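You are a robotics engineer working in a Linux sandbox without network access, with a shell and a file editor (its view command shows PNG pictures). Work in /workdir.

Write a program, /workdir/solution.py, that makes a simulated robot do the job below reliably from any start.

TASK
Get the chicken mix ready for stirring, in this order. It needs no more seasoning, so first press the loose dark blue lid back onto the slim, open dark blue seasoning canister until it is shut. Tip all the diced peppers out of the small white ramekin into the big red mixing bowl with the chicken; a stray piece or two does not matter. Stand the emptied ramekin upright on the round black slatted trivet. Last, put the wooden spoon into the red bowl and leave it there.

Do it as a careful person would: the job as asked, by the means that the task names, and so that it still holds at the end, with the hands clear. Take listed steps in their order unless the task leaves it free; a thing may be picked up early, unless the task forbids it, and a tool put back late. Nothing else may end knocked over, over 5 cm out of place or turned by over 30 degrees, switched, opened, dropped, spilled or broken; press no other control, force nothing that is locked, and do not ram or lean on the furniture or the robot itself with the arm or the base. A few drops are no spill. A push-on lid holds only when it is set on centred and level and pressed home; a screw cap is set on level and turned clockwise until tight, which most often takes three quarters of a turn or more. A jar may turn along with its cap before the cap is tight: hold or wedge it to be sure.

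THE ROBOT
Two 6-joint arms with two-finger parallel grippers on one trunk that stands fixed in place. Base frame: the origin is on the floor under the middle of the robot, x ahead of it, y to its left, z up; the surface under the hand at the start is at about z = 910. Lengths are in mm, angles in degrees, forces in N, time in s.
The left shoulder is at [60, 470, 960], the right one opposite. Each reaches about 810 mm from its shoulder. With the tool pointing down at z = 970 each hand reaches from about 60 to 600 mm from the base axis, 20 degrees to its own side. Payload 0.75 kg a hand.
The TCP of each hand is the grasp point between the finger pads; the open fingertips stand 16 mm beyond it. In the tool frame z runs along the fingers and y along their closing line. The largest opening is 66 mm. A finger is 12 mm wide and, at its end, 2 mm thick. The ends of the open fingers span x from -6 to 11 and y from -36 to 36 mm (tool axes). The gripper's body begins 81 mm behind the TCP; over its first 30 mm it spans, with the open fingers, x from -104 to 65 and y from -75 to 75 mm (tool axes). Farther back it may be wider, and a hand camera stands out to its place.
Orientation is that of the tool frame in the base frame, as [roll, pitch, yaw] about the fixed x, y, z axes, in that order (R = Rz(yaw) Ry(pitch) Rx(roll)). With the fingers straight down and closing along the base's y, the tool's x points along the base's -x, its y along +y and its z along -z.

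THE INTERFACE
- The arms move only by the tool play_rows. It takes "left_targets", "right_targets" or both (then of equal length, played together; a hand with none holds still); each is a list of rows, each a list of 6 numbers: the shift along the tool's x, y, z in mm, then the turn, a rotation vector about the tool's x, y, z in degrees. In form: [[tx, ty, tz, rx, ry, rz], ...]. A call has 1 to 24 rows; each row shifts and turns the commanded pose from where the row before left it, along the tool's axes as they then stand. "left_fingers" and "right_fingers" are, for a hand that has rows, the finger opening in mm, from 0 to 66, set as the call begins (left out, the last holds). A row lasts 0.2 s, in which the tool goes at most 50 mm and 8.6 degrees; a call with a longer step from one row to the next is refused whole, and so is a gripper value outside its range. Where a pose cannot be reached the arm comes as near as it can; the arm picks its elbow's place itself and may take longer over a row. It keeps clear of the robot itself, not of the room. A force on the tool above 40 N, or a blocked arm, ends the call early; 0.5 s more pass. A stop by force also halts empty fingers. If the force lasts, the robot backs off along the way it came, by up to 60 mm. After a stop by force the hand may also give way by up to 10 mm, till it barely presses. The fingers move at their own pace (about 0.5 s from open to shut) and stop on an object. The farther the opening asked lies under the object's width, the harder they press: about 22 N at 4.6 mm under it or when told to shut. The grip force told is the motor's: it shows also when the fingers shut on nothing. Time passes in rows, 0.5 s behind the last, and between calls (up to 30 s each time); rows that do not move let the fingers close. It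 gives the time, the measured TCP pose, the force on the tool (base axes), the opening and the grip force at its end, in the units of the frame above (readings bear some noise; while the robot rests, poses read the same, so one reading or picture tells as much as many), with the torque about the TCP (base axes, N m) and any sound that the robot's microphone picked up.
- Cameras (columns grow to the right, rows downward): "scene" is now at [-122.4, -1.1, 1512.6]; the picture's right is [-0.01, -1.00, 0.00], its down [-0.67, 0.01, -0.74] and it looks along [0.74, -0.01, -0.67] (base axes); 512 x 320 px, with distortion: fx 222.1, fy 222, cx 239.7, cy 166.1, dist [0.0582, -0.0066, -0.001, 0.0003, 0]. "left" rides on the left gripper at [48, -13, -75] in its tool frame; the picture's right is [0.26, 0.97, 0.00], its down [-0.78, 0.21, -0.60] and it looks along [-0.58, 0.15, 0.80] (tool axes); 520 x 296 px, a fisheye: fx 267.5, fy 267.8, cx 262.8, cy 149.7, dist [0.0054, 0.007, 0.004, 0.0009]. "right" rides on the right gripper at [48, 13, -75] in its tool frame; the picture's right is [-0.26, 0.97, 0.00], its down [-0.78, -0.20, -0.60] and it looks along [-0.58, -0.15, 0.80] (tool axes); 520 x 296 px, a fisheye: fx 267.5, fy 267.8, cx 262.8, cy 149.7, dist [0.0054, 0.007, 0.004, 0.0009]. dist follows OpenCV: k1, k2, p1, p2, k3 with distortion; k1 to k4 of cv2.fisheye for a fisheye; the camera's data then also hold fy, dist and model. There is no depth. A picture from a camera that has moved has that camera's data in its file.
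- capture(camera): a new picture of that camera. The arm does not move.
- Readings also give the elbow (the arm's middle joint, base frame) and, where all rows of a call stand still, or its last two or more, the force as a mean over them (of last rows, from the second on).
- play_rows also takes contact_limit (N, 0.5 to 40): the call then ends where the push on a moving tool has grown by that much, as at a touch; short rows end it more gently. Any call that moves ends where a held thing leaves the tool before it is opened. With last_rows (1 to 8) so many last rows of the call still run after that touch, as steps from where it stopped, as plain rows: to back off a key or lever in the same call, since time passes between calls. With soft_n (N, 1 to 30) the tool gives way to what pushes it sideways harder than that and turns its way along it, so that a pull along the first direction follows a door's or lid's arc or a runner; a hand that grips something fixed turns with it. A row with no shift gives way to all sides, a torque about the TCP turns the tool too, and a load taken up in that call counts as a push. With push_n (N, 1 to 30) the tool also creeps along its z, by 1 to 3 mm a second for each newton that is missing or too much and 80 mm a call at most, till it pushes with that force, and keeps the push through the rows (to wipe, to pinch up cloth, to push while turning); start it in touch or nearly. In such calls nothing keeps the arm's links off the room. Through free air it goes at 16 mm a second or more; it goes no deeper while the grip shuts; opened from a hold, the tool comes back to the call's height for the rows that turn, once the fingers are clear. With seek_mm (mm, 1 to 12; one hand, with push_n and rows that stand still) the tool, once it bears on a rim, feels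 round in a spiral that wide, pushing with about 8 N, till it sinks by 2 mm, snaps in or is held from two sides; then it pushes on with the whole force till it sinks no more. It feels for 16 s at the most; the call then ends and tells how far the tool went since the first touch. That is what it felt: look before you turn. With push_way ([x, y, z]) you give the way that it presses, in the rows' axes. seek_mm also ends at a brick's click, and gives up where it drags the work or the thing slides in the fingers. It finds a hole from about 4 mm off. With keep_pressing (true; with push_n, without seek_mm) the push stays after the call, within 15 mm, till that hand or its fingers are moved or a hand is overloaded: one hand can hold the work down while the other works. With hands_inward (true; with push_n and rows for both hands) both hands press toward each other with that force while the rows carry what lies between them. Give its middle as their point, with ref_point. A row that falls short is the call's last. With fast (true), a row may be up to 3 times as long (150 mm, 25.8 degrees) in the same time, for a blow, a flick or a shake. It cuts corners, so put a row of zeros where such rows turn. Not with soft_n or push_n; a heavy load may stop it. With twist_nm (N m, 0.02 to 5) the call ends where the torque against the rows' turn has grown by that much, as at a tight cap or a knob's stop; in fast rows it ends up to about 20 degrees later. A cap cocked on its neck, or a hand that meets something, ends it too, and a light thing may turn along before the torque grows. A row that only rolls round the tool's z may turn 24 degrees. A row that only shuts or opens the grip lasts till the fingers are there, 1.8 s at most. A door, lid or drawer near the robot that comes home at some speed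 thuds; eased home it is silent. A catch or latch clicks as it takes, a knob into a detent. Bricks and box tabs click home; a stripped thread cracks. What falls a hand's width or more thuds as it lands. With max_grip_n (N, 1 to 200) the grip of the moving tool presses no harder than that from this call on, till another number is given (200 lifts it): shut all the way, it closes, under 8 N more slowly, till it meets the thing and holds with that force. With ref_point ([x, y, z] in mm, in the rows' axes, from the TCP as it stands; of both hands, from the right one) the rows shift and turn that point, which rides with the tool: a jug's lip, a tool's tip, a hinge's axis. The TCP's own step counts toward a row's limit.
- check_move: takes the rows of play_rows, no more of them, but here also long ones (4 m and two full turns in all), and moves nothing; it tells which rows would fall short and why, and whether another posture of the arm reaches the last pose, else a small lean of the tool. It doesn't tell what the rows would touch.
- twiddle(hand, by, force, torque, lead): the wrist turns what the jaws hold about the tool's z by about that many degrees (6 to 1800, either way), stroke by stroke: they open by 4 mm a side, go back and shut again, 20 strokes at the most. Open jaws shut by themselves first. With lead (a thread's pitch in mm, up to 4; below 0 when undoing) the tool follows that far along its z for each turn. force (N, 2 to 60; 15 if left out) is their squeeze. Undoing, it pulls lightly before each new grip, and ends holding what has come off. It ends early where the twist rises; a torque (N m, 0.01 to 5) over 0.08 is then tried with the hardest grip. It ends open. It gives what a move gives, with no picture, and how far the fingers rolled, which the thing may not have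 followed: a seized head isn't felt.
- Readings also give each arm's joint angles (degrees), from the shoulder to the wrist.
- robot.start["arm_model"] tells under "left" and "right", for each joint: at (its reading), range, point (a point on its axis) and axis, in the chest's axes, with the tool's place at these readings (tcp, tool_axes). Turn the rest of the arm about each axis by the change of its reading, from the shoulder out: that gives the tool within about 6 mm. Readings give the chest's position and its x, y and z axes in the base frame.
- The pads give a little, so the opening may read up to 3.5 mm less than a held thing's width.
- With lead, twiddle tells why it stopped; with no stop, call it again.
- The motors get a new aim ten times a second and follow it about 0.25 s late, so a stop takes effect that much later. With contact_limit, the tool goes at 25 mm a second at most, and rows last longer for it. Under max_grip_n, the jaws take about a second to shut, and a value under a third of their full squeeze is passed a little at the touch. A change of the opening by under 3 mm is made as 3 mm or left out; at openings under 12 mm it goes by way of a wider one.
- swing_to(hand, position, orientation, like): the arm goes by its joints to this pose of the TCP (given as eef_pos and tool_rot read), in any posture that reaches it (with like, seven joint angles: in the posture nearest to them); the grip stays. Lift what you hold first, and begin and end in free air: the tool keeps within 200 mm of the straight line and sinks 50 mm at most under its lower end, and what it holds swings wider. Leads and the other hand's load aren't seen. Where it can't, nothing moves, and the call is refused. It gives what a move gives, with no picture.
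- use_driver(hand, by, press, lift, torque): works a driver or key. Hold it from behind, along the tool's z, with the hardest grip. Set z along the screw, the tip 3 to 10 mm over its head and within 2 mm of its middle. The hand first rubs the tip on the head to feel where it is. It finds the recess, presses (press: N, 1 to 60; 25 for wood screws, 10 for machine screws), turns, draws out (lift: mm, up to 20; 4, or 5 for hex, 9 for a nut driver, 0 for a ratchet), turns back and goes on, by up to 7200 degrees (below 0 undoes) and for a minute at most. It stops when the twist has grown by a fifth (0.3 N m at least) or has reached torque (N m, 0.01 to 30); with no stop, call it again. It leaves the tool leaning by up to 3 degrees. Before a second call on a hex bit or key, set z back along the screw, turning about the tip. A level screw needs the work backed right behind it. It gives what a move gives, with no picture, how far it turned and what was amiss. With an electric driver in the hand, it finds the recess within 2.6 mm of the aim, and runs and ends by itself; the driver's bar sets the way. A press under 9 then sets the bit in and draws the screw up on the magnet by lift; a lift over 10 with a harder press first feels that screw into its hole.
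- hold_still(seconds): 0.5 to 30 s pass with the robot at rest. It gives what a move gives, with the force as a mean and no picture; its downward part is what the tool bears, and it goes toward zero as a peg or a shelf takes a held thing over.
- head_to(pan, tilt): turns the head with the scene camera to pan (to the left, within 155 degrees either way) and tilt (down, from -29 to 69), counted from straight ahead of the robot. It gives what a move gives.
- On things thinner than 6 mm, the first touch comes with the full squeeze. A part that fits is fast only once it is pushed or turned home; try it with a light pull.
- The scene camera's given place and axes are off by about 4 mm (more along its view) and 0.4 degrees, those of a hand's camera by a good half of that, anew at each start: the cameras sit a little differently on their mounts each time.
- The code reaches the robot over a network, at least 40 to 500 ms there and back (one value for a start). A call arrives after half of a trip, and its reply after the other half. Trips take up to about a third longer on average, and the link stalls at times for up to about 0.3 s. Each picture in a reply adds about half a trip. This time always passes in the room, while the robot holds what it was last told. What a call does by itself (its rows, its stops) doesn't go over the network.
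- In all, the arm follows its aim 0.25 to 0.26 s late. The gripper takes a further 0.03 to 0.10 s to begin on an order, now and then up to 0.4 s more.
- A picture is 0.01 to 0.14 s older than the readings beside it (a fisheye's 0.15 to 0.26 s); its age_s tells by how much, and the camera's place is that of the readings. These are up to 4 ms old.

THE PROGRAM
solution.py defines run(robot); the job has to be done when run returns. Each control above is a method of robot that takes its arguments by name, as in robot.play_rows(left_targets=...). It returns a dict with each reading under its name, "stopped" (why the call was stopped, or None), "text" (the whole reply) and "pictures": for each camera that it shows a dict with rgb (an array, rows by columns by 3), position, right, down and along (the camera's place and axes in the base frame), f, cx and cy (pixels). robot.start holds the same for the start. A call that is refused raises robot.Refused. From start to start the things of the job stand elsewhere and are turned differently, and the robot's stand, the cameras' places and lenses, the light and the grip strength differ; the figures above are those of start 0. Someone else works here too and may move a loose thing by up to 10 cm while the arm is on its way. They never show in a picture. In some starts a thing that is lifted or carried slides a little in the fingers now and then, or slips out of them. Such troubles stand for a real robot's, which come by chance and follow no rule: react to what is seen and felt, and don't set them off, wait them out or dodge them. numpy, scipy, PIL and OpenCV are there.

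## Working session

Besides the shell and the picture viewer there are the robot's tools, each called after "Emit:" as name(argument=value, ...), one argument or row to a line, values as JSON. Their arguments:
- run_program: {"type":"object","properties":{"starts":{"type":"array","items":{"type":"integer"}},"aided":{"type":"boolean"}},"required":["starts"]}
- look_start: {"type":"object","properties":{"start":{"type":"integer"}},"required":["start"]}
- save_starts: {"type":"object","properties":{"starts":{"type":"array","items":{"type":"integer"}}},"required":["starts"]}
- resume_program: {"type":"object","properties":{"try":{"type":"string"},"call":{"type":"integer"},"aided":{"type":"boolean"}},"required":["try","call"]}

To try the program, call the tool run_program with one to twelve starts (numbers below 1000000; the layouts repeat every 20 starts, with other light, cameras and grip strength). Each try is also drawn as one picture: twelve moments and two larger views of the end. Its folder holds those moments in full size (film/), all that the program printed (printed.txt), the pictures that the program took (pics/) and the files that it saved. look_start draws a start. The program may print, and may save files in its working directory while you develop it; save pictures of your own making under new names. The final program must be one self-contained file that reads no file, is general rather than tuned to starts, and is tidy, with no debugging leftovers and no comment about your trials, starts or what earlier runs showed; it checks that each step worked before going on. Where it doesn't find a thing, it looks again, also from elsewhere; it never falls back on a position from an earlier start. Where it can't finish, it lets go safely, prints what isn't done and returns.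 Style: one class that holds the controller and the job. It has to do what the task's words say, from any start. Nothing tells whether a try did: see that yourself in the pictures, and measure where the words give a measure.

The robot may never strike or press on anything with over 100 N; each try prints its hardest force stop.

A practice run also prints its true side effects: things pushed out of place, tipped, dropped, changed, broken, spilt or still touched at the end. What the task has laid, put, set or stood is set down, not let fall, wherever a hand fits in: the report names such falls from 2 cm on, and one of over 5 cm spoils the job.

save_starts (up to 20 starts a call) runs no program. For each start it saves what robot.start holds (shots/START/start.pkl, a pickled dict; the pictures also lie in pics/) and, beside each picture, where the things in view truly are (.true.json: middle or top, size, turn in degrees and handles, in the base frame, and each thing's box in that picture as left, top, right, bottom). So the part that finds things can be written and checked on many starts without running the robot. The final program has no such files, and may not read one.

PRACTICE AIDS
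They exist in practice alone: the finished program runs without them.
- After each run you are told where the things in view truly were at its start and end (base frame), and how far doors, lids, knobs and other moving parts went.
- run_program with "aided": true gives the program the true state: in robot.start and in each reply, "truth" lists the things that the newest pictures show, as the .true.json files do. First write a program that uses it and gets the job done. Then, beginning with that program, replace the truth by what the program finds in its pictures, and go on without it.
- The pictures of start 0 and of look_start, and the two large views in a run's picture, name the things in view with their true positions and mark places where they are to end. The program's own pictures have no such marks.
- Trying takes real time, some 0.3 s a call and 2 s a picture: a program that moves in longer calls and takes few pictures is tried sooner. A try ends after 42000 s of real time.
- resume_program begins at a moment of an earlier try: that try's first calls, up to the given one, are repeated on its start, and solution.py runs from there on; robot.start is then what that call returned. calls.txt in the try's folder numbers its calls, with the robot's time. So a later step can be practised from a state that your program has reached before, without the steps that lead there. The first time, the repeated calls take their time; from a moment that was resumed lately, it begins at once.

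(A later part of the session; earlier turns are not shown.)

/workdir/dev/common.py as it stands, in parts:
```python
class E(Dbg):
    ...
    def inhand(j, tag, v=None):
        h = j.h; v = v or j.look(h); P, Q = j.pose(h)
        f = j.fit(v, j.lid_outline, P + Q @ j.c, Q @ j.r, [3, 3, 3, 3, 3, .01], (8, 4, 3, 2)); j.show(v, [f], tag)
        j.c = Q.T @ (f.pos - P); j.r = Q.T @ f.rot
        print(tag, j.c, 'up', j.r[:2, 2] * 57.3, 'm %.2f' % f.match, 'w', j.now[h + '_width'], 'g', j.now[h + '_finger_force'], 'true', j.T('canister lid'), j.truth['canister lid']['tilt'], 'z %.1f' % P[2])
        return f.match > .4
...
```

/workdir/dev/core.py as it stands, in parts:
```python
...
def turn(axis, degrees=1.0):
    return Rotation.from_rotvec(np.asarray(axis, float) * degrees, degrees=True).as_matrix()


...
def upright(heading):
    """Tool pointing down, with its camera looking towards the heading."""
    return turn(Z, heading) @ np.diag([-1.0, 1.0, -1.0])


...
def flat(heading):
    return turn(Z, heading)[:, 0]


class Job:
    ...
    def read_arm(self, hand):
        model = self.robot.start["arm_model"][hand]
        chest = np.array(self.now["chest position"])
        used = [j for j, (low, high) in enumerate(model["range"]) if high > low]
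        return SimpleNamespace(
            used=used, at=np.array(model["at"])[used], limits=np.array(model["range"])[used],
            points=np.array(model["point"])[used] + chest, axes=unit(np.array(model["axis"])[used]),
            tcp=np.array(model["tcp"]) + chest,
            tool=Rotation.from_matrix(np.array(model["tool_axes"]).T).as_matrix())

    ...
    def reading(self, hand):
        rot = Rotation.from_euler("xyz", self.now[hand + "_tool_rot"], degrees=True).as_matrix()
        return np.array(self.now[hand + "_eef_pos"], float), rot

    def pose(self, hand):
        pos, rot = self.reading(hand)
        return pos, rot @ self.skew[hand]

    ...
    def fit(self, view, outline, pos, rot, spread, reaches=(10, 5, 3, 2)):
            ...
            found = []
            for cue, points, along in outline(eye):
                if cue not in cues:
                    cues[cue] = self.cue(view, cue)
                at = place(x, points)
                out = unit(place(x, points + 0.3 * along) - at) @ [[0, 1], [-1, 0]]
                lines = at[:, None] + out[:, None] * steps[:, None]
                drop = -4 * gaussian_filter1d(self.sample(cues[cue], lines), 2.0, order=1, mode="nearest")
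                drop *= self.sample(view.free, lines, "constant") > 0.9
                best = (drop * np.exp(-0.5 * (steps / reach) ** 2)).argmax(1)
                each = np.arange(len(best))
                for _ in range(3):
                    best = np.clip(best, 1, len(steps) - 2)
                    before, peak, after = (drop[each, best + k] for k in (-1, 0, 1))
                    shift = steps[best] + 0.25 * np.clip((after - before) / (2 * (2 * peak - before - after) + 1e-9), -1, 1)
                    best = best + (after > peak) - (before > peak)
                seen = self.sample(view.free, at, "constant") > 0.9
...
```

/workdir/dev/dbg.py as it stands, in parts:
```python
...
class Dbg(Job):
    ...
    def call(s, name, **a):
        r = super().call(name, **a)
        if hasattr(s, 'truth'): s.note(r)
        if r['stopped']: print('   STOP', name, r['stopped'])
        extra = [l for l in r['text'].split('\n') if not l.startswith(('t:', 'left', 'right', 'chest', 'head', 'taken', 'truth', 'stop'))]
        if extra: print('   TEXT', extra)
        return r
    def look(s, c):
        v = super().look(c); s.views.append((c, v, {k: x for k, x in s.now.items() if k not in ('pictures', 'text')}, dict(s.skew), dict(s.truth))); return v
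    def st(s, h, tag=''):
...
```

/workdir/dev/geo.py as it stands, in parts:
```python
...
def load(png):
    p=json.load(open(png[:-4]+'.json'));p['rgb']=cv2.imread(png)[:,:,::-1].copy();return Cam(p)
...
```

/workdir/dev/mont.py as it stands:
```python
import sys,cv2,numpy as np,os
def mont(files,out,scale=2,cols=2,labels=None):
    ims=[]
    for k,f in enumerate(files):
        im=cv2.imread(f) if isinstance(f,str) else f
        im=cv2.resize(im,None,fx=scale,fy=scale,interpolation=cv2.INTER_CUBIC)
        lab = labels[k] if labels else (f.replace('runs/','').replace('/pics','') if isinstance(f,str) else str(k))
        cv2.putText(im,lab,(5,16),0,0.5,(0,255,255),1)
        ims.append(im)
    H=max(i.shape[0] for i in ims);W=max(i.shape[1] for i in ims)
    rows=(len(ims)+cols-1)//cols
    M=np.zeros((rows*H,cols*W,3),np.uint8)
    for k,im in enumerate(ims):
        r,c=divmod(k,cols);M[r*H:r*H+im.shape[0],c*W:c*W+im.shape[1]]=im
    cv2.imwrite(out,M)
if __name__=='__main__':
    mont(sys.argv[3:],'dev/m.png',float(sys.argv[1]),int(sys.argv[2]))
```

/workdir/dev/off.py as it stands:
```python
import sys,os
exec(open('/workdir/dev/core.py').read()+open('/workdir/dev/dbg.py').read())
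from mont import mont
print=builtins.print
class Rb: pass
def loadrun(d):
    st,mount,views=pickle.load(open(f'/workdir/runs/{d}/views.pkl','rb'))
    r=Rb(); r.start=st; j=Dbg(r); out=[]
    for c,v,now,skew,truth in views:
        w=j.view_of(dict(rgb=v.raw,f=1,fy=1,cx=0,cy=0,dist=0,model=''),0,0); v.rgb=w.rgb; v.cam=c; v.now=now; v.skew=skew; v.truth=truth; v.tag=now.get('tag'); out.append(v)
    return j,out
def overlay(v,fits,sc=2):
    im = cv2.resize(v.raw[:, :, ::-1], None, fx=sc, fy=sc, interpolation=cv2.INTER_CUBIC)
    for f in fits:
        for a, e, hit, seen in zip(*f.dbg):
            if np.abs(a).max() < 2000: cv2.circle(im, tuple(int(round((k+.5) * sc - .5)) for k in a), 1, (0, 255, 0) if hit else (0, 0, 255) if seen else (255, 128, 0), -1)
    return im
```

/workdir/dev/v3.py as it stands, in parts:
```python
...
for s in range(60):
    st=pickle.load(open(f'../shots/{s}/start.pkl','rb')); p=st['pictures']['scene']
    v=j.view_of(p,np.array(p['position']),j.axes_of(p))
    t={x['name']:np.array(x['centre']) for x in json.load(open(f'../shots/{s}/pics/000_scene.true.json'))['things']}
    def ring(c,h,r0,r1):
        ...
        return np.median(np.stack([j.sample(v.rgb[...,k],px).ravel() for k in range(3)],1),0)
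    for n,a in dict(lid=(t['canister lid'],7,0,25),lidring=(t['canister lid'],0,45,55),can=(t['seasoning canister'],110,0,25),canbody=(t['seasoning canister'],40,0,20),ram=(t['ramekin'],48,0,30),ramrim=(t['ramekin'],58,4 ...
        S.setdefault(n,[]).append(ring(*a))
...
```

```bash
cd /workdir/dev; cat > k3.py <<'EOF'
from off import *
import itertools
j,_=loadrun('011_start0')
sh=j.arm['right'].points[1]
def dist(p,R): return np.linalg.norm(p-200*R[:,2]-sh)
for d in ((0,0),(0,100),(50,-50),(50,0),(100,100)):
    D=np.array([*d,0.]); tip=np.array([537,-494.5,920])+D; S=turn(Z,-90); bowl=np.array([400,-50,975.])+D
    res=[]
    for g,lam,rho in itertools.product((125,160,200),(-15,0,15,30,40),(0,10,20,30)):
        G=turn(X,rho)@turn(Y,-lam)@upright(0)
        if (S@G)[0,2]<0: G=turn(X,-rho)@turn(Y,-lam)@upright(0)
        d1=dist(tip-g*S[:,0],S@G)
        if d1>590: continue
        for phi,de in itertools.product(range(-180,180,15),(-30,-15,0,15,30)):
            Q=turn(Z,phi)@turn(Y,17)@turn(X,de)
            d2=dist(bowl+50*flat(phi)-g*Q[:,0],Q@G)
            res.append((max(d1,d2,570)+.1*(abs(lam)+abs(rho)+2*abs(de))+.05*(g-125),g,lam,rho,phi,de,round(d1),round(d2)))
    res.sort(); print(d); [print('  ',r[1:]) for r in res[:4]]
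EOF
python3 k3.py
```

```text
(0, 0)
   (125, 0, 10, -60, 0, 480, 566)
   (125, 0, 10, -45, 0, 480, 561)
   (125, 0, 10, -30, 0, 480, 559)
   (125, 0, 10, -15, 0, 480, 558)
(0, 100)
   (125, 0, 30, -30, 0, 448, 564)
   (125, 0, 30, -15, 0, 448, 564)
   (125, 30, 10, 30, 0, 554, 561)
   (125, 30, 10, 45, 0, 554, 559)
(50, -50)
   (125, 0, 10, -75, 0, 519, 567)
   (125, 0, 10, -60, 0, 519, 561)
   (125, 0, 10, -45, 0, 519, 557)
   (125, 0, 10, -30, 0, 519, 556)
(50, 0)
   (125, 15, 0, 45, 0, 570, 569)
   (125, 0, 20, -60, 0, 492, 563)
   (125, 0, 20, -45, 0, 492, 556)
   (125, 0, 20, -30, 0, 492, 554)
(100, 100)
   (125, 0, 30, -30, 15, 535, 569)
   (125, -15, 30, -45, 15, 519, 569)
   (125, 15, 30, -15, 15, 558, 560)
   (125, 15, 30, 0, 15, 558, 563)
```

```bash
mkdir -p /workdir/dev/old && cd /workdir/dev && mv e?.py t?.py k?.py v?.py base.py common.py m?.png old/ && cp core.py dbg.py off.py old/ && cat > p0_head.py <<'EOF'
"""Gets the chicken mix ready for stirring: lid on the canister, peppers into the bowl,
ramekin onto the trivet, spoon into the bowl. Lengths are in mm, angles in degrees."""
from itertools import product
from types import SimpleNamespace

import cv2
import numpy as np
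from scipy.ndimage import gaussian_filter1d, map_coordinates
from scipy.spatial.transform import Rotation

X, Y, Z = np.eye(3)
WORKTOP = 910.0
CLEAR_HEIGHT = 1120.0

# The arm: its reach from shoulder to wrist, and how far a command must lead each joint to move it.
TOOL_LENGTH = 200.0
REACH = 580.0
DEAD_BAND = np.array([0.3, 0.6, 0.5, 0.3, 0.3, 0.3])

# The hand, in tool axes: the middle of the fingertips, their corner on the camera's side, and its body.
TIP = np.array([2.6, 0.0, 18.2])
HEEL = np.array([7.3, 0.0, 18.2])
BODY = np.array([(x, y, z) for z in (-81, -111) for x, y in
                 [*product((-28, 28), (-75, -38, 38, 75)), *product((-104, -60, 0, 65), (-28, 28))]]
                + [*product((-35, 35), (-35, 35), (-150, -200)), *product((-20, 30), (-55, 55), (-45,))], float)

# Radius and height of the round things.
SIZE = {"lid": (34.7, 7.0), "canister": (32.6, 110.0), "ramekin": (49.0, 58.0),
        "bowl": (137.5, 112.0), "trivet": (90.0, 18.0)}


def turn(axis, degrees=1.0):
    return Rotation.from_rotvec(np.asarray(axis, float) * degrees, degrees=True).as_matrix()


def turn_between(a, b):
    """The rotation vector, in base axes, that takes orientation a to b."""
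    return Rotation.from_matrix(b @ a.T).as_rotvec(degrees=True)


def unit(v):
    return v / (np.linalg.norm(v, axis=-1, keepdims=True) + 1e-12)


def heading_of(v):
    return np.degrees(np.arctan2(v[1], v[0]))


def flat(heading):
    return turn(Z, heading)[:, 0]


def leaning(heading, lean=0.0, roll=0.0):
    """Fingers raised from straight down towards the heading; unrolled, the camera is behind and under them."""
    return turn(Z, heading) @ turn(Y, -lean) @ np.diag([-1.0, 1.0, -1.0]) @ turn(Z, roll)


def circle(radius, height, degrees):
    a = np.radians(degrees)
    return np.stack([radius * np.cos(a), radius * np.sin(a), height + 0 * a], 1)


def rings(height, *radii):
    return np.vstack([circle(r, height, np.arange(11.0 * k, 360, 22.5)) for k, r in enumerate(radii)])


def ramp(value, low, high):
    return np.clip((value - low) / (high - low), 0.0, 1.0)


# How each thing looks: colours that are expected, or not, at points about its foot.
# The spoon's points lie about the middle of its head, with the handle along -x.
HANDLE = np.outer(np.linspace(-55, -250, 16), X)
LOOKS = {
    "lid": [("blue", rings(7, 15, 31)), ("not blue", rings(3, 39, 46)), ("not dark", rings(0, 48, 56))],
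    "canister": [("wood", rings(110, 15, 29)), ("not wood", rings(110, 37, 43)), ("some blue", rings(45, 8, 20))],
    "ramekin": [("pepper", rings(52, 18, 35)), ("some green", rings(50, 10, 20, 30)), ("not pepper", rings(58, 47, 54))],
    "bowl": [("red", rings(112, 128, 134)), ("not red", rings(112, 142, 152))],
    "trivet": [("dark", rings(18, 30, 60, 85)), ("not dark", rings(14, 98, 108))],
    "spoon": [("wood", rings(15, 8, 19)), ("not wood", rings(15, 48, 58)), ("wood", HANDLE + 10 * Z),
              ("not wood", np.vstack([HANDLE + (0, side, 10) for side in (-14, 14)])),
              ("wood", rings(15, 20) * (1.8, 1, 1))],
}


EOF
cat > p2_see.py <<'EOF'
    # ---------------------------------------------------------------- pictures

    @staticmethod
    def axes_of(picture):
        return Rotation.from_matrix(np.array([picture[k] for k in ("right", "down", "along")]).T).as_matrix()

    @staticmethod
    def view_of(picture, pos, rot):
        """The picture with the worktop's grey made white, and its camera; 'free' marks what may be used."""
        rgb = picture["rgb"].astype(np.float32)
        light = rgb.mean(2)
        grey = np.ptp(rgb, axis=2) <= np.maximum(0.3 * light, 8)
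        low, high = np.percentile(light[grey], [60, 92])
        white = np.median(rgb[grey & (light >= low) & (light <= high)], axis=0) + 1e-3
        return SimpleNamespace(
            rgb=rgb / white, pos=pos, rot=rot, focus=np.array([picture["f"], picture["fy"]]),
            centre=np.array([picture["cx"], picture["cy"]]), dist=picture["dist"],
            on_hand=picture["model"] == "fisheye", free=np.ones(light.shape, np.float32), shades={})

    def look(self, camera):
        picture = self.call("capture", camera=camera)["pictures"][camera]
        if camera == "scene":
            return self.view_of(picture, np.array(picture["position"]), self.axes_of(picture))
        pos, rot = self.pose(camera)
        offset, axes = self.arm[camera].camera
        view = self.view_of(picture, pos + rot @ offset, rot @ axes)
        blade = [(9, -1, 17.5), (-2.5, -1, 17.5), (9, 3.5, 17.5), (-28, 5.5, -54), (20, 23, -36), (22, 3, -36), (-15, 26, -60)]
        knuckle = [(20, 4, -32), (20, 30, -32), (30, 5, -44), (30, 30, -44), (30, 5, -60), (30, 32, -60), (-28, 5.5, -60), (-20, 40, -70)]
        for side, corners in product((-1, 1), (blade, knuckle)):
            corners = (corners + self.now[camera + "_width"] / 2 * Y) * (1, side, 1)
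            self.hide(view, pos + corners @ rot.T)
        return view

    def hide(self, view, corners):
        """Leaves out the part of a view that a convex body covers."""
        points = np.concatenate([(corners[:, None] * t + corners * (1 - t)).reshape(-1, 3) for t in (0.25, 0.5)])
        hull = cv2.convexHull(self.project(view, points).round().astype(np.int32))
        cv2.fillConvexPoly(view.free, hull, 0.0)
        cv2.polylines(view.free, [hull], True, 0.0, 4)

    @staticmethod
    def project(view, points):
        x, y, z = np.moveaxis((points - view.pos) @ view.rot, -1, 0)
        if view.on_hand:
            r = np.hypot(x, y) + 1e-9
            angle = np.arctan2(r, z)
            gain = angle * np.polyval([*view.dist[::-1], 1.0], np.minimum(angle, 1.3) ** 2) / r
            x, y = x * gain, y * gain
        else:
            k1, k2, p1, p2, k3 = view.dist
            x, y = np.array([x, y]) / np.maximum(z, 1e-6)
            r2 = np.minimum(x * x + y * y, 3.0)
            gain = np.polyval([k3, k2, k1, 1.0], r2) + np.clip(2 * p1 * y + 2 * p2 * x, -0.1, 0.1)
            x, y = x * gain + p2 * r2, y * gain + p1 * r2
        return np.stack([x, y], -1) * view.focus + view.centre

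    @staticmethod
    def sample(image, pixels, outside="nearest"):
        return map_coordinates(image, [pixels[..., 1], pixels[..., 0]], order=1, mode=outside)

    @staticmethod
    def shade(view, name):
        """How much each pixel is of a colour, from 0 to 1; 'darkness' and 'warmth' are for finding edges."""
        if not view.shades:
            r, g, b = np.moveaxis(cv2.GaussianBlur(view.rgb, (0, 0), 0.6), 2, 0)
            light = (r + g + b) / 3
            view.shades = {"darkness": -light, "warmth": r + g - 2 * b}
            r, g, b = np.array([r, g, b]) / (light + 0.04)
            view.shades.update(
                red=ramp(r - g, 0.3, 0.7) * ramp(g - b, 0.3, 0.1),
                blue=ramp(b - r, 0.08, 0.22) * ramp(light, 0.95, 0.7),
                wood=ramp(r - b, 0.15, 0.36) * ramp(r - g, 0.0, 0.09) * ramp(g - b, 0.04, 0.14),
                green=ramp(g - np.maximum(r, b), 0.03, 0.2) * ramp(g - b, 0.2, 0.4),
                pepper=ramp(np.maximum(r, g) - b, 0.2, 0.5),
                dark=ramp(light, 0.72, 0.5) * ramp(np.ptp([r, g, b], axis=0), 0.4, 0.25))
        return view.shades[name]

    def likeness(self, view, looks, places, yaws):
        """How well each of the places, turned by its yaw, has the colours of a thing."""
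        score = 1.0
        cos, sin = np.cos(np.radians(yaws))[:, None], np.sin(np.radians(yaws))[:, None]
        for words, points in looks:
            x, y, z = points.T
            pixels = self.project(view, places[:, None] + np.stack([cos * x - sin * y, sin * x + cos * y, z + 0 * cos], -1))
            seen = self.sample(view.free, pixels, "constant")
            shade = self.sample(self.shade(view, words.split()[-1]), pixels)
            shade = 1 - shade if words.startswith("not") else shade
            share = (shade * seen).sum(1) / np.maximum(seen.sum(1), 0.4 * len(points))
            score = score * (np.minimum(0.2 + 3 * share, 1.0) if words.startswith("some") else share)
        return score

    def spot(self, view, name, near, reach):
        """The place within reach of 'near' that looks most like the thing, or None."""
        looks = LOOKS[name]
        steps = np.arange(-reach, reach + 1, 7.0)
        places = near + np.array([(x, y, 0) for x in steps for y in steps])
        pixels = self.project(view, places + looks[0][1][0, 2] * Z)
        margin = np.abs(pixels - view.centre) - view.free.shape[::-1] * np.array(0.6)
        places = places[(margin < 0).all(1) & (places[:, 0] > 150)]
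        if not len(places):
            return None
        yaws = np.zeros(len(places))
        scores = self.likeness(view, looks[:2], places, yaws)
        places = places[np.argsort(-scores)[:150]]
        turns = np.arange(0, 360, 3.0) if name == "spoon" else np.zeros(1)
        places, yaws = np.repeat(places, len(turns), 0), np.tile(turns, len(places))
        for step in (3.0, 1.5, 0.75):
            best = self.likeness(view, looks, places, yaws).argmax()
            # A hand's camera is not quite where it is read, so the distance is left open for it.
            around = np.array([*product(range(-2, 3), range(-2, 3), range(-2, 3) if view.on_hand else (0,),
                                        range(-2, 3) if name == "spoon" else (0,))]) * step
            places = places[best] + around[:, :3] * (1, 1, 0) + around[:, 2:3] * 0.015 * (places[best] - view.pos)
            yaws = yaws[best] + 0.4 * around[:, 3]
        scores = self.likeness(view, looks, places, yaws)
        top = scores >= 0.98 * scores.max()
        found = SimpleNamespace(pos=places[top].mean(0), rot=turn(Z, yaws[top].mean()), score=scores.max())
        return found if found.score > 0.3 else None

    def fit(self, view, outline, pos, rot, spread, reaches=(10, 5, 3, 2)):
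        """Shifts and turns an outline onto the edges in a view.

        outline(eye) gives (shade, points, tangents) for each edge, across which that shade falls off.
        'spread' tells how far the pose may be off; 'reaches' are the pixels searched in each round."""
        x, spread = np.zeros(6), np.array(spread, float)

        def place(x, points):
            return self.project(view, pos + x[:3] + points @ (turn(x[3:]) @ rot).T)

        for reach in reaches:
            steps = np.arange(-reach - 1, reach + 1.01, 0.25)
            parts = []
            for shade, points, tangents in outline((turn(x[3:]) @ rot).T @ (view.pos - pos - x[:3])):
                at = place(x, points)
                out = unit(place(x, points + 0.3 * tangents) - at) @ [[0, 1], [-1, 0]]
                lines = at[:, None] + out[:, None] * steps[:, None]
                fall = -4 * gaussian_filter1d(self.sample(self.shade(view, shade), lines), 2.0, order=1, mode="nearest")
                fall *= self.sample(view.free, lines, "constant") > 0.9
                best = (fall * np.exp(-0.5 * (steps / reach) ** 2)).argmax(1)
                for _ in range(3):
                    best = np.clip(best, 1, len(steps) - 2)
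                    before, peak, after = (fall[np.arange(len(best)), best + k] for k in (-1, 0, 1))
                    shift = steps[best] + 0.25 * np.clip((after - before) / (2 * (2 * peak - before - after) + 1e-9), -1, 1)
                    best = best + (after > peak) - (before > peak)
                seen = self.sample(view.free, at, "constant") > 0.9
                strong = seen & (peak > 0.015) & (before > 0) & (after > 0)
                parts.append((points, at + out * shift[:, None], out, strong * np.minimum(peak / 0.05, 1.0), seen))
            points, edges, normals, weights, seen = (np.concatenate(part) for part in zip(*parts))
            scale = 0.2 * reach
            for _ in range(6):
                at = place(x, points)
                miss = ((edges - at) * normals).sum(1)
                slopes = np.stack([((place(x + 0.01 * d, points) - at) * normals).sum(1) / 0.01 for d in np.eye(6)], 1)
                trust = weights / (1 + (miss / scale) ** 2) ** 2 / (1.5 * scale) ** 2
                x += np.linalg.solve(slopes.T @ (slopes * trust[:, None]) + np.diag(spread ** -2),
                                     slopes.T @ (trust * miss) - x / spread ** 2)
        hits = (np.abs(miss) < 0.8) & (weights > 0)
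        return SimpleNamespace(pos=pos + x[:3], rot=turn(x[3:]) @ rot, match=hits.sum() / max(seen.sum(), 0.3 * len(seen)))

    @staticmethod
    def arc(shade, radius, height, degrees):
        return shade, circle(radius, height, degrees), circle(1.0, 0.0, degrees + 90)

    @staticmethod
    def line(shade, a, b, count, trim):
        return shade, a + np.outer(np.linspace(trim, 1 - trim, count), b - a), np.tile(unit(b - a), (count, 1))

    def outline(self, name, eye):
        """The edges that a thing shows to an eye, about the middle of its rim (of the spoon: of its head)."""
        around = np.arange(-180, 180, 3.0)
        if name == "spoon":
            side = unit(np.cross(eye, X))
            neck, end = -50 * X, -248 * X
            oval = np.array([41.0, 24.5, 1.0])
            head = around[np.abs(around) < 160]
            return [("warmth", circle(1, 6, head) * oval, unit(circle(1, 0, head + 90) * oval)),
                    self.line("warmth", neck + 5.3 * side, end + 6.4 * side, 50, 0.01),
                    self.line("warmth", end - 6.4 * side, neck - 5.3 * side, 50, 0.01)]
        if name == "ramekin":
            return [self.arc("darkness", 44.2, 0.0, around)]
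        radius = SIZE[name][0]
        facing = np.degrees(np.arccos(min(radius / np.hypot(eye[0], eye[1]), 1.0)))
        near = heading_of(eye) + around[np.abs(around) < facing - 10]
        far = heading_of(eye) + around[np.abs(around) >= facing]
        if name == "lid":
            return [self.arc("darkness", radius, -7.0, near), self.arc("darkness", radius, -1.3, far)]
        return [self.arc("warmth", radius, -3.5, near[::2]), self.arc("warmth", radius, 0.0, far),
                self.arc("darkness", radius - 1.8, -0.5, around)]

    def find_camera(self, hand, picture):
        """Where a hand's camera really sits on the tool, from the fingers in its picture."""
        pos, rot = self.reading(hand)
        view = self.view_of(picture, rot.T @ (picture["position"] - pos), rot.T @ self.axes_of(picture))
        finger = [(14.72, 15.56, -15), (8.18, 2.52, 16.74), (8.18, 0, 16.74), (-1.38, -0.06, 16.59), (-18.08, 4.5, -30)]
        edges = []
        for side in (-1, 1):
            corners = (finger + self.now[hand + "_width"] / 2 * Y) * (1, side, 1)
            for a, b, count, trim in ((0, 1, 16, 0.1), (2, 3, 8, 0.2), (3, 4, 16, 0.08)):
                edges.append(self.line("darkness", *corners[[a, b][::side]], count, trim))
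        tool = self.fit(view, lambda eye: edges, np.zeros(3), np.eye(3), [2.5, 2.5, 3, 0.2, 0.2, 0.2], (16, 10, 5, 3, 2))
        return tool.rot.T @ (view.pos - tool.pos), tool.rot.T @ view.rot

EOF
cat > t_spot.py <<'EOF'
import pickle,json,time,sys
exec(open('p0_head.py').read()+'class Cook:\n'+open('p2_see.py').read().replace('return found if found.score > 0.3 else None','return found'))
np.set_printoptions(precision=2,suppress=True,linewidth=200)
j=Cook(); N={'lid':'canister lid','canister':'seasoning canister','ramekin':'ramekin','bowl':'mixing bowl','trivet':'trivet','spoon':'wooden spoon'}
R={n:[] for n in N}; t0=time.time()
for s in range(60):
    st=pickle.load(open(f'../shots/{s}/start.pkl','rb')); p=st['pictures']['scene']
    t={x['name']:np.array(x['centre']) for x in json.load(open(f'../shots/{s}/pics/000_scene.true.json'))['things']}
    for n in N:
        v=j.view_of(p,np.array(p['position']),j.axes_of(p))
        f=j.spot(v,n,np.array([300,0,910.]),700)
        c=t[N[n]]+([2,-108.5,0] if n=='spoon' else 0)
        # best rival with the true thing hidden
        r,h=SIZE.get(n,(45,15)); j.hide(v,np.vstack([rings(0,r+5),rings(h,r+5)])+[c[0],c[1],910])
        g=j.spot(v,n,np.array([300,0,910.]),700)
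        R[n].append([*(f.pos-c)[:2],f.score,g.score,heading_of(f.rot[:,0])])
        if np.hypot(*(f.pos-c)[:2])>20 or g.score>.3: print(s,n,f.pos,f.score,'rival',g.pos,g.score)
for n in N:
    x=np.array(R[n]); print(n,'mean',x.mean(0),'sd',x.std(0),'min',x.min(0),'max',x.max(0))
print(time.time()-t0)
EOF
python3 t_spot.py | tail -40
```

```text
49 trivet [341.87 411.4  910.  ] 0.88926923 rival [420.27 693.3  910.  ] 0.4891457
50 lid [ 332.98 -381.86  910.  ] 0.89466834 rival [584.06 131.44 910.  ] 0.48818192
50 canister [ 395.95 -281.55  910.  ] 0.6751283 rival [519.92 109.43 910.  ] 0.64720464
50 trivet [325.06 358.56 910.  ] 0.89931005 rival [1009.54  469.88  910.  ] 0.4928874
51 lid [ 340.21 -373.96  910.  ] 0.89877737 rival [592.44 127.44 910.  ] 0.54346323
51 canister [ 404.55 -271.95  910.  ] 0.6483561 rival [528.93 107.96 910.  ] 0.6566625
51 trivet [336.44 356.94 910.  ] 0.9502508 rival [1009.06  460.94  910.  ] 0.50166655
52 lid [ 340.1 -379.6  910. ] 0.9577213 rival [601.03 134.3  910.  ] 0.51288575
52 canister [ 403.5 -279.4  910. ] 0.6786638 rival [542.11  91.11 910.  ] 0.6457589
52 trivet [334.8 364.1 910. ] 0.8496662 rival [379.13 669.44 910.  ] 0.576438
53 lid [ 344.62 -380.46  910.  ] 0.939855 rival [ 406.69 -285.46  910.  ] 0.54253584
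53 canister [537.08 109.46 910.  ] 0.7107121 rival [537.08 109.46 910.  ] 0.7107121
53 trivet [346.38 364.38 910.  ] 0.90767014 rival [375.5 670.5 910. ] 0.41650447
54 lid [ 348.94 -438.25  910.  ] 0.95826083 rival [ 417.56 -341.44  910.  ] 0.46220696
54 canister [ 413.6  -338.87  910.  ] 0.6758081 rival [545.35  63.26 910.  ] 0.6014944
54 trivet [346.17 312.04 910.  ] 0.8913665 rival [329.5 593.5 910. ] 0.44490173
54 spoon [ 553.47 -517.92  910.  ] 0.3397226 rival [ 519.79 -411.26  910.  ] 0.23701143
55 lid [ 445.   -285.42  910.  ] 0.93371207 rival [713. 231. 910.] 0.51130545
55 canister [ 507.75 -186.    910.  ] 0.6804397 rival [628.12 202.75 910.  ] 0.5739263
55 trivet [437.17 456.33 910.  ] 0.8259159 rival [641.5 535.  910. ] 0.42539445
56 lid [ 378.5  -387.75  910.  ] 0.8943898 rival [ 444.14 -288.54  910.  ] 0.5916828
56 canister [572.83 103.67 910.  ] 0.6930565 rival [572.83 103.67 910.  ] 0.6930565
56 trivet [380.79 362.33 910.  ] 0.8605617 rival [350.42 664.68 910.  ] 0.40014303
57 lid [ 387.34 -419.16  910.  ] 0.8931045 rival [ 451.06 -328.94  910.  ] 0.5171596
57 canister [571.43  70.27 910.  ] 0.66561174 rival [571.43  70.27 910.  ] 0.66561174
57 trivet [384.  313.5 910. ] 0.9390041 rival [363.18 617.25 910.  ] 0.50613326
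58 lid [ 340.96 -390.21  910.  ] 0.90408343 rival [595.56 120.56 910.  ] 0.51857716
58 canister [ 404.75 -290.11  910.  ] 0.6224206 rival [533.79 103.88 910.  ] 0.6183139
58 trivet [336.5 353.  910. ] 0.9235493 rival [448.36 656.22 910.  ] 0.4510189
59 lid [ 346.6  -290.18  910.  ] 0.94533694 rival [610.63 231.   910.  ] 0.52100164
59 canister [542.75 197.12 910.  ] 0.688153 rival [542.75 197.12 910.  ] 0.688153
59 trivet [349.06 458.06 910.  ] 0.8864314 rival [151.5 655.5 910. ] 0.39429092
59 spoon [ 556.23 -367.92  910.  ] 0.39003915 rival [ 547.69 -153.97  910.  ] 0.24142568
lid mean [ 2.1  -0.53  0.92  0.53  0.  ] sd [5.57 5.63 0.03 0.03 0.  ] min [-11.5  -11.62   0.83   0.46   0.  ] max [15.12 11.5   0.97  0.59  0.  ]
canister mean [ 74.53 206.47   0.67   0.66   0.  ] sd [ 64.18 194.1    0.03   0.04   0.  ] min [ -8.25 -10.11   0.58   0.54   0.  ] max [153.61 400.3    0.74   0.74   0.  ]
ramekin mean [0.24 0.13 0.68 0.08 0.  ] sd [7.31 5.96 0.14 0.   0.  ] min [-15.42 -14.75   0.35   0.07   0.  ] max [24.61 12.88  0.88  0.08  0.  ]
bowl mean [-2.09  0.62  0.82  0.14  0.  ] sd [5.99 5.03 0.05 0.02 0.  ] min [-15.72 -11.23   0.7    0.06   0.  ] max [14.    9.95  0.9   0.16  0.  ]
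trivet mean [-0.31  2.49  0.9   0.48  0.  ] sd [6.54 7.1  0.05 0.06 0.  ] min [-14.94 -18.5    0.79   0.39   0.  ] max [21.   16.43  0.98  0.61  0.  ]
spoon mean [  8.49  -1.76   0.37   0.22 -90.44] sd [7.99 7.17 0.03 0.02 1.21] min [-11.95 -18.48   0.29   0.19 -92.42] max [ 23.85  13.77   0.48   0.27 -87.05]
173.10411715507507
```

```bash
cd /workdir/dev; python3 - <<'EOF'
s=open('p0_head.py').read()
a=s.index('# How each thing looks')
s=s[:a]+'''# How each thing looks: colours that are expected, or not, at points about its foot, and the least score
# that counts as found. Round things have x towards the camera; the spoon's handle runs from its head along -x.
HANDLE = np.outer(np.linspace(-55, -250, 16), X)
LABEL = np.array([*product((28,), (-16, 0, 16), range(10, 100, 12))], float)
FLANKS = np.array([*product((0,), (-48, -40, 40, 48), range(15, 90, 12))], float)
LOOKS = {
    "lid": (0.6, [("blue", rings(7, 15, 31)), ("not blue", rings(3, 39, 46)), ("not dark", rings(0, 48, 56))]),
    "canister": (0.3, [("wood", rings(110, 15, 29)), ("not wood", rings(110, 37, 43)), ("not blue", rings(110, 44)),
                       ("some blue", LABEL), ("not pale", LABEL), ("not blue", FLANKS)]),
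    "ramekin": (0.2, [("pepper", rings(50, 18, 35)), ("some green", rings(48, 10, 20, 30)), ("not pepper", rings(58, 47, 54))]),
    "bowl": (0.35, [("red", rings(112, 128, 134)), ("not red", rings(112, 142, 152))]),
    "trivet": (0.65, [("dark", rings(18, 30, 60, 85)), ("not dark", rings(14, 98, 108))]),
    "spoon": (0.2, [("wood", rings(15, 8, 19)), ("not wood", rings(15, 48, 58)), ("wood", rings(15, 20) * (1.8, 1, 1)),
                    ("wood", HANDLE + 10 * Z), ("not wood", np.vstack([HANDLE + (0, side, 10) for side in (-14, 14)]))]),
}


'''
open('p0_head.py','w').write(s)
s=open('p2_see.py').read()
s=s.replace('''                dark=ramp''','''                pale=ramp(light, 0.6, 0.85) * ramp(np.ptp([r, g, b], axis=0), 0.2, 0.1),
                dark=ramp''')
a=s.index('    def likeness'); b=s.index('    def fit')
s=s[:a]+'''    def likeness(self, view, looks, places, yaws):
        """How well each of the places, turned by its yaw from the way to the camera, has the colours of a thing."""
        score = 1.0
        yaws = np.radians(heading_of((view.pos - places).T) + yaws)[:, None]
        cos, sin = np.cos(yaws), np.sin(yaws)
        for words, points in looks:
            x, y, z = points.T
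            pixels = self.project(view, places[:, None] + np.stack([cos * x - sin * y, sin * x + cos * y, z + 0 * cos], -1))
            seen = self.sample(view.free, pixels, "constant")
            shade = self.sample(self.shade(view, words.split()[-1]), pixels)
            hidden = np.maximum(0.4 * len(points) - seen.sum(1), 0.0)
            share = (shade * seen).sum(1) / (seen.sum(1) + hidden)
            if words.startswith("not"):
                share = 1 - share
            elif words.startswith("some"):
                share = np.minimum(0.2 + 3 * share + hidden / (0.4 * len(points)), 1.0)
            score = score * share
        return score

    def spot(self, view, name, near, reach):
        """The place within reach of 'near' that looks most like the thing, or None."""
        least, looks = LOOKS[name]
        steps = np.arange(-reach, reach + 1, 7.0)
        places = near + np.array([*product(steps, steps, (0,))])
        pixels = self.project(view, places + looks[0][1][0, 2] * Z)
        places = places[(np.abs(pixels - view.centre) < 1.2 * view.centre).all(1) & (places[:, 0] > 150)]
        if not len(places):
            return None
        places = places[np.argsort(-self.likeness(view, looks[:2], places, 0.0))[:200]]
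        turns = np.arange(0, 360, 3.0) if name == "spoon" else np.zeros(1)
        places, yaws = np.repeat(places, len(turns), 0), np.tile(turns, len(places))
        # A hand's camera is not quite where it is read, so for it the distance is searched as well.
        five = range(-2, 3)
        around = np.array([*product(five, five, five if view.on_hand else (0,), five if name == "spoon" else (0,))])
        for step in (3.0, 1.5, 0.75):
            best = self.likeness(view, looks, places, yaws).argmax()
            places = places[best] + step * (around[:, :3] * (1, 1, 0) + around[:, 2:3] * 0.015 * (places[best] - view.pos))
            yaws = yaws[best] + 0.4 * step * around[:, 3]
        scores = self.likeness(view, looks, places, yaws)
        top = scores >= 0.98 * scores.max()
        pos = places[top].mean(0)
        found = SimpleNamespace(pos=pos, rot=turn(Z, heading_of(view.pos - pos) + yaws[top].mean()), score=scores.max())
        return found if found.score > least else None

'''+s[b:]
open('p2_see.py','w').write(s)
s=open('t_spot.py').read()
s=s.replace('found.score > 0.3 else','found.score > least else').replace("g.score>.3","g.score>LOOKS[n][0]+.1 or f.score<LOOKS[n][0]+.05").replace("for n in N:\n        v","for n in sys.argv[1:]:\n        v").replace("for n in N:\n    x","for n in sys.argv[1:]:\n    x")
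open('t_spot.py','w').write(s)
EOF
(python3 t_spot.py canister lid ramekin | tail -20) & (python3 t_spot.py spoon bowl trivet | tail -20); wait
```

```text
44 canister [ 408.88 -292.75  910.  ] 0.5688249 rival [551.96 113.94 910.  ] 0.44188064
45 canister [ 407.71 -231.59  910.  ] 0.61001915 rival [535.38 154.   910.  ] 0.4956576
46 canister [ 405.96 -293.62  910.  ] 0.52930474 rival [ 423.12 -311.06  910.  ] 0.5419638
47 canister [ 403.2  -283.89  910.  ] 0.61903244 rival [528.38 105.14 910.  ] 0.45060915
48 canister [ 410.64 -289.39  910.  ] 0.63055855 rival [ 427.16 -309.98  910.  ] 0.44707504
49 canister [ 407.25 -235.    910.  ] 0.6554031 rival [ 425.25 -257.12  910.  ] 0.45235187
50 canister [ 398.98 -283.14  910.  ] 0.6354359 rival [522.5 109.  910. ] 0.42733988
51 canister [ 405.2 -274.4  910. ] 0.61638314 rival [531.07 107.93 910.  ] 0.46847317
52 canister [ 406. -280.  910.] 0.58984023 rival [ 426.  -310.8  910. ] 0.4256252
53 canister [ 411.44 -282.44  910.  ] 0.6245181 rival [ 425.73 -309.43  910.  ] 0.4288794
54 canister [ 413.45 -340.11  910.  ] 0.6458963 rival [ 438.44 -385.06  910.  ] 0.44051144
55 canister [ 507.3  -190.05  910.  ] 0.6335282 rival [629.5  199.94 910.  ] 0.470784
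56 canister [ 448.88 -287.83  910.  ] 0.5935456 rival [ 460.25 -316.    910.  ] 0.43037778
57 canister [ 450.81 -321.81  910.  ] 0.6392413 rival [ 464.62 -368.    910.  ] 0.45836157
58 canister [ 406.39 -289.75  910.  ] 0.58982545 rival [ 429.   -317.75  910.  ] 0.44962487
59 canister [ 413.67 -191.08  910.  ] 0.6572327 rival [ 419.   -210.75  910.  ] 0.52276415
canister mean [  7.56  -2.44   0.61   0.46 153.29] sd [5.37 5.51 0.02 0.04 3.54] min [ -3.38 -13.62   0.53   0.35 147.19] max [ 22.44   9.46   0.66   0.54 163.59]
lid mean [  2.04  -0.55   0.92   0.54 142.15] sd [5.57 5.6  0.03 0.03 3.48] min [-11.46 -11.94   0.83   0.46 136.77] max [ 14.53  11.34   0.98   0.59 153.5 ]
ramekin mean [   1.94    0.77    0.68    0.09 -158.19] sd [6.95 5.91 0.14 0.05 3.54] min [ -14.12  -15.33    0.35    0.07 -166.02] max [  21.32   12.92    0.89    0.33 -149.85]
95.4358720779419
2 spoon [ 560.25 -353.11  910.  ] 0.36588937 rival [ 518.38 -216.49  910.  ] 0.2623433
15 trivet [458.5 472.  910. ] 0.85156965 rival [669.5 563.  910. ] 0.4194705
16 spoon [ 611.13 -460.55  910.  ] 0.35805228 rival [ 598.08 -270.48  910.  ] 0.25374538
38 spoon [ 562.8  -453.64  910.  ] 0.34203255 rival [ 551.72 -262.56  910.  ] 0.25619498
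44 spoon [ 555.31 -466.26  910.  ] 0.35003805 rival [ 521.47 -355.86  910.  ] 0.19928394
46 spoon [ 558.83 -474.94  910.  ] 0.33624315 rival [ 538.15 -274.8   910.  ] 0.2549575
54 spoon [ 553.51 -517.93  910.  ] 0.3395428 rival [ 519.82 -411.25  910.  ] 0.23696421
59 spoon [ 555.98 -367.87  910.  ] 0.38993034 rival [ 547.79 -153.81  910.  ] 0.24148688
spoon mean [  7.83  -1.66   0.37   0.22 -90.18] sd [8.32 7.21 0.03 0.02 1.34] min [-12.98 -21.44   0.29   0.18 -92.6 ] max [ 23.8   12.67   0.48   0.28 -86.69]
bowl mean [ -2.2    0.56   0.82   0.13 115.63] sd [  6.11   4.85   0.05   0.01 130.92] min [ -15.62  -10.06    0.7     0.06 -179.85] max [ 13.22   9.58   0.9    0.15 179.61]
trivet mean [   0.34    2.55    0.9     0.46 -142.06] sd [6.47 6.96 0.05 0.05 2.81] min [ -14.5   -18.44    0.79    0.37 -149.53] max [  18.5    15.83    0.98    0.57 -135.52]
141.98270797729492
```

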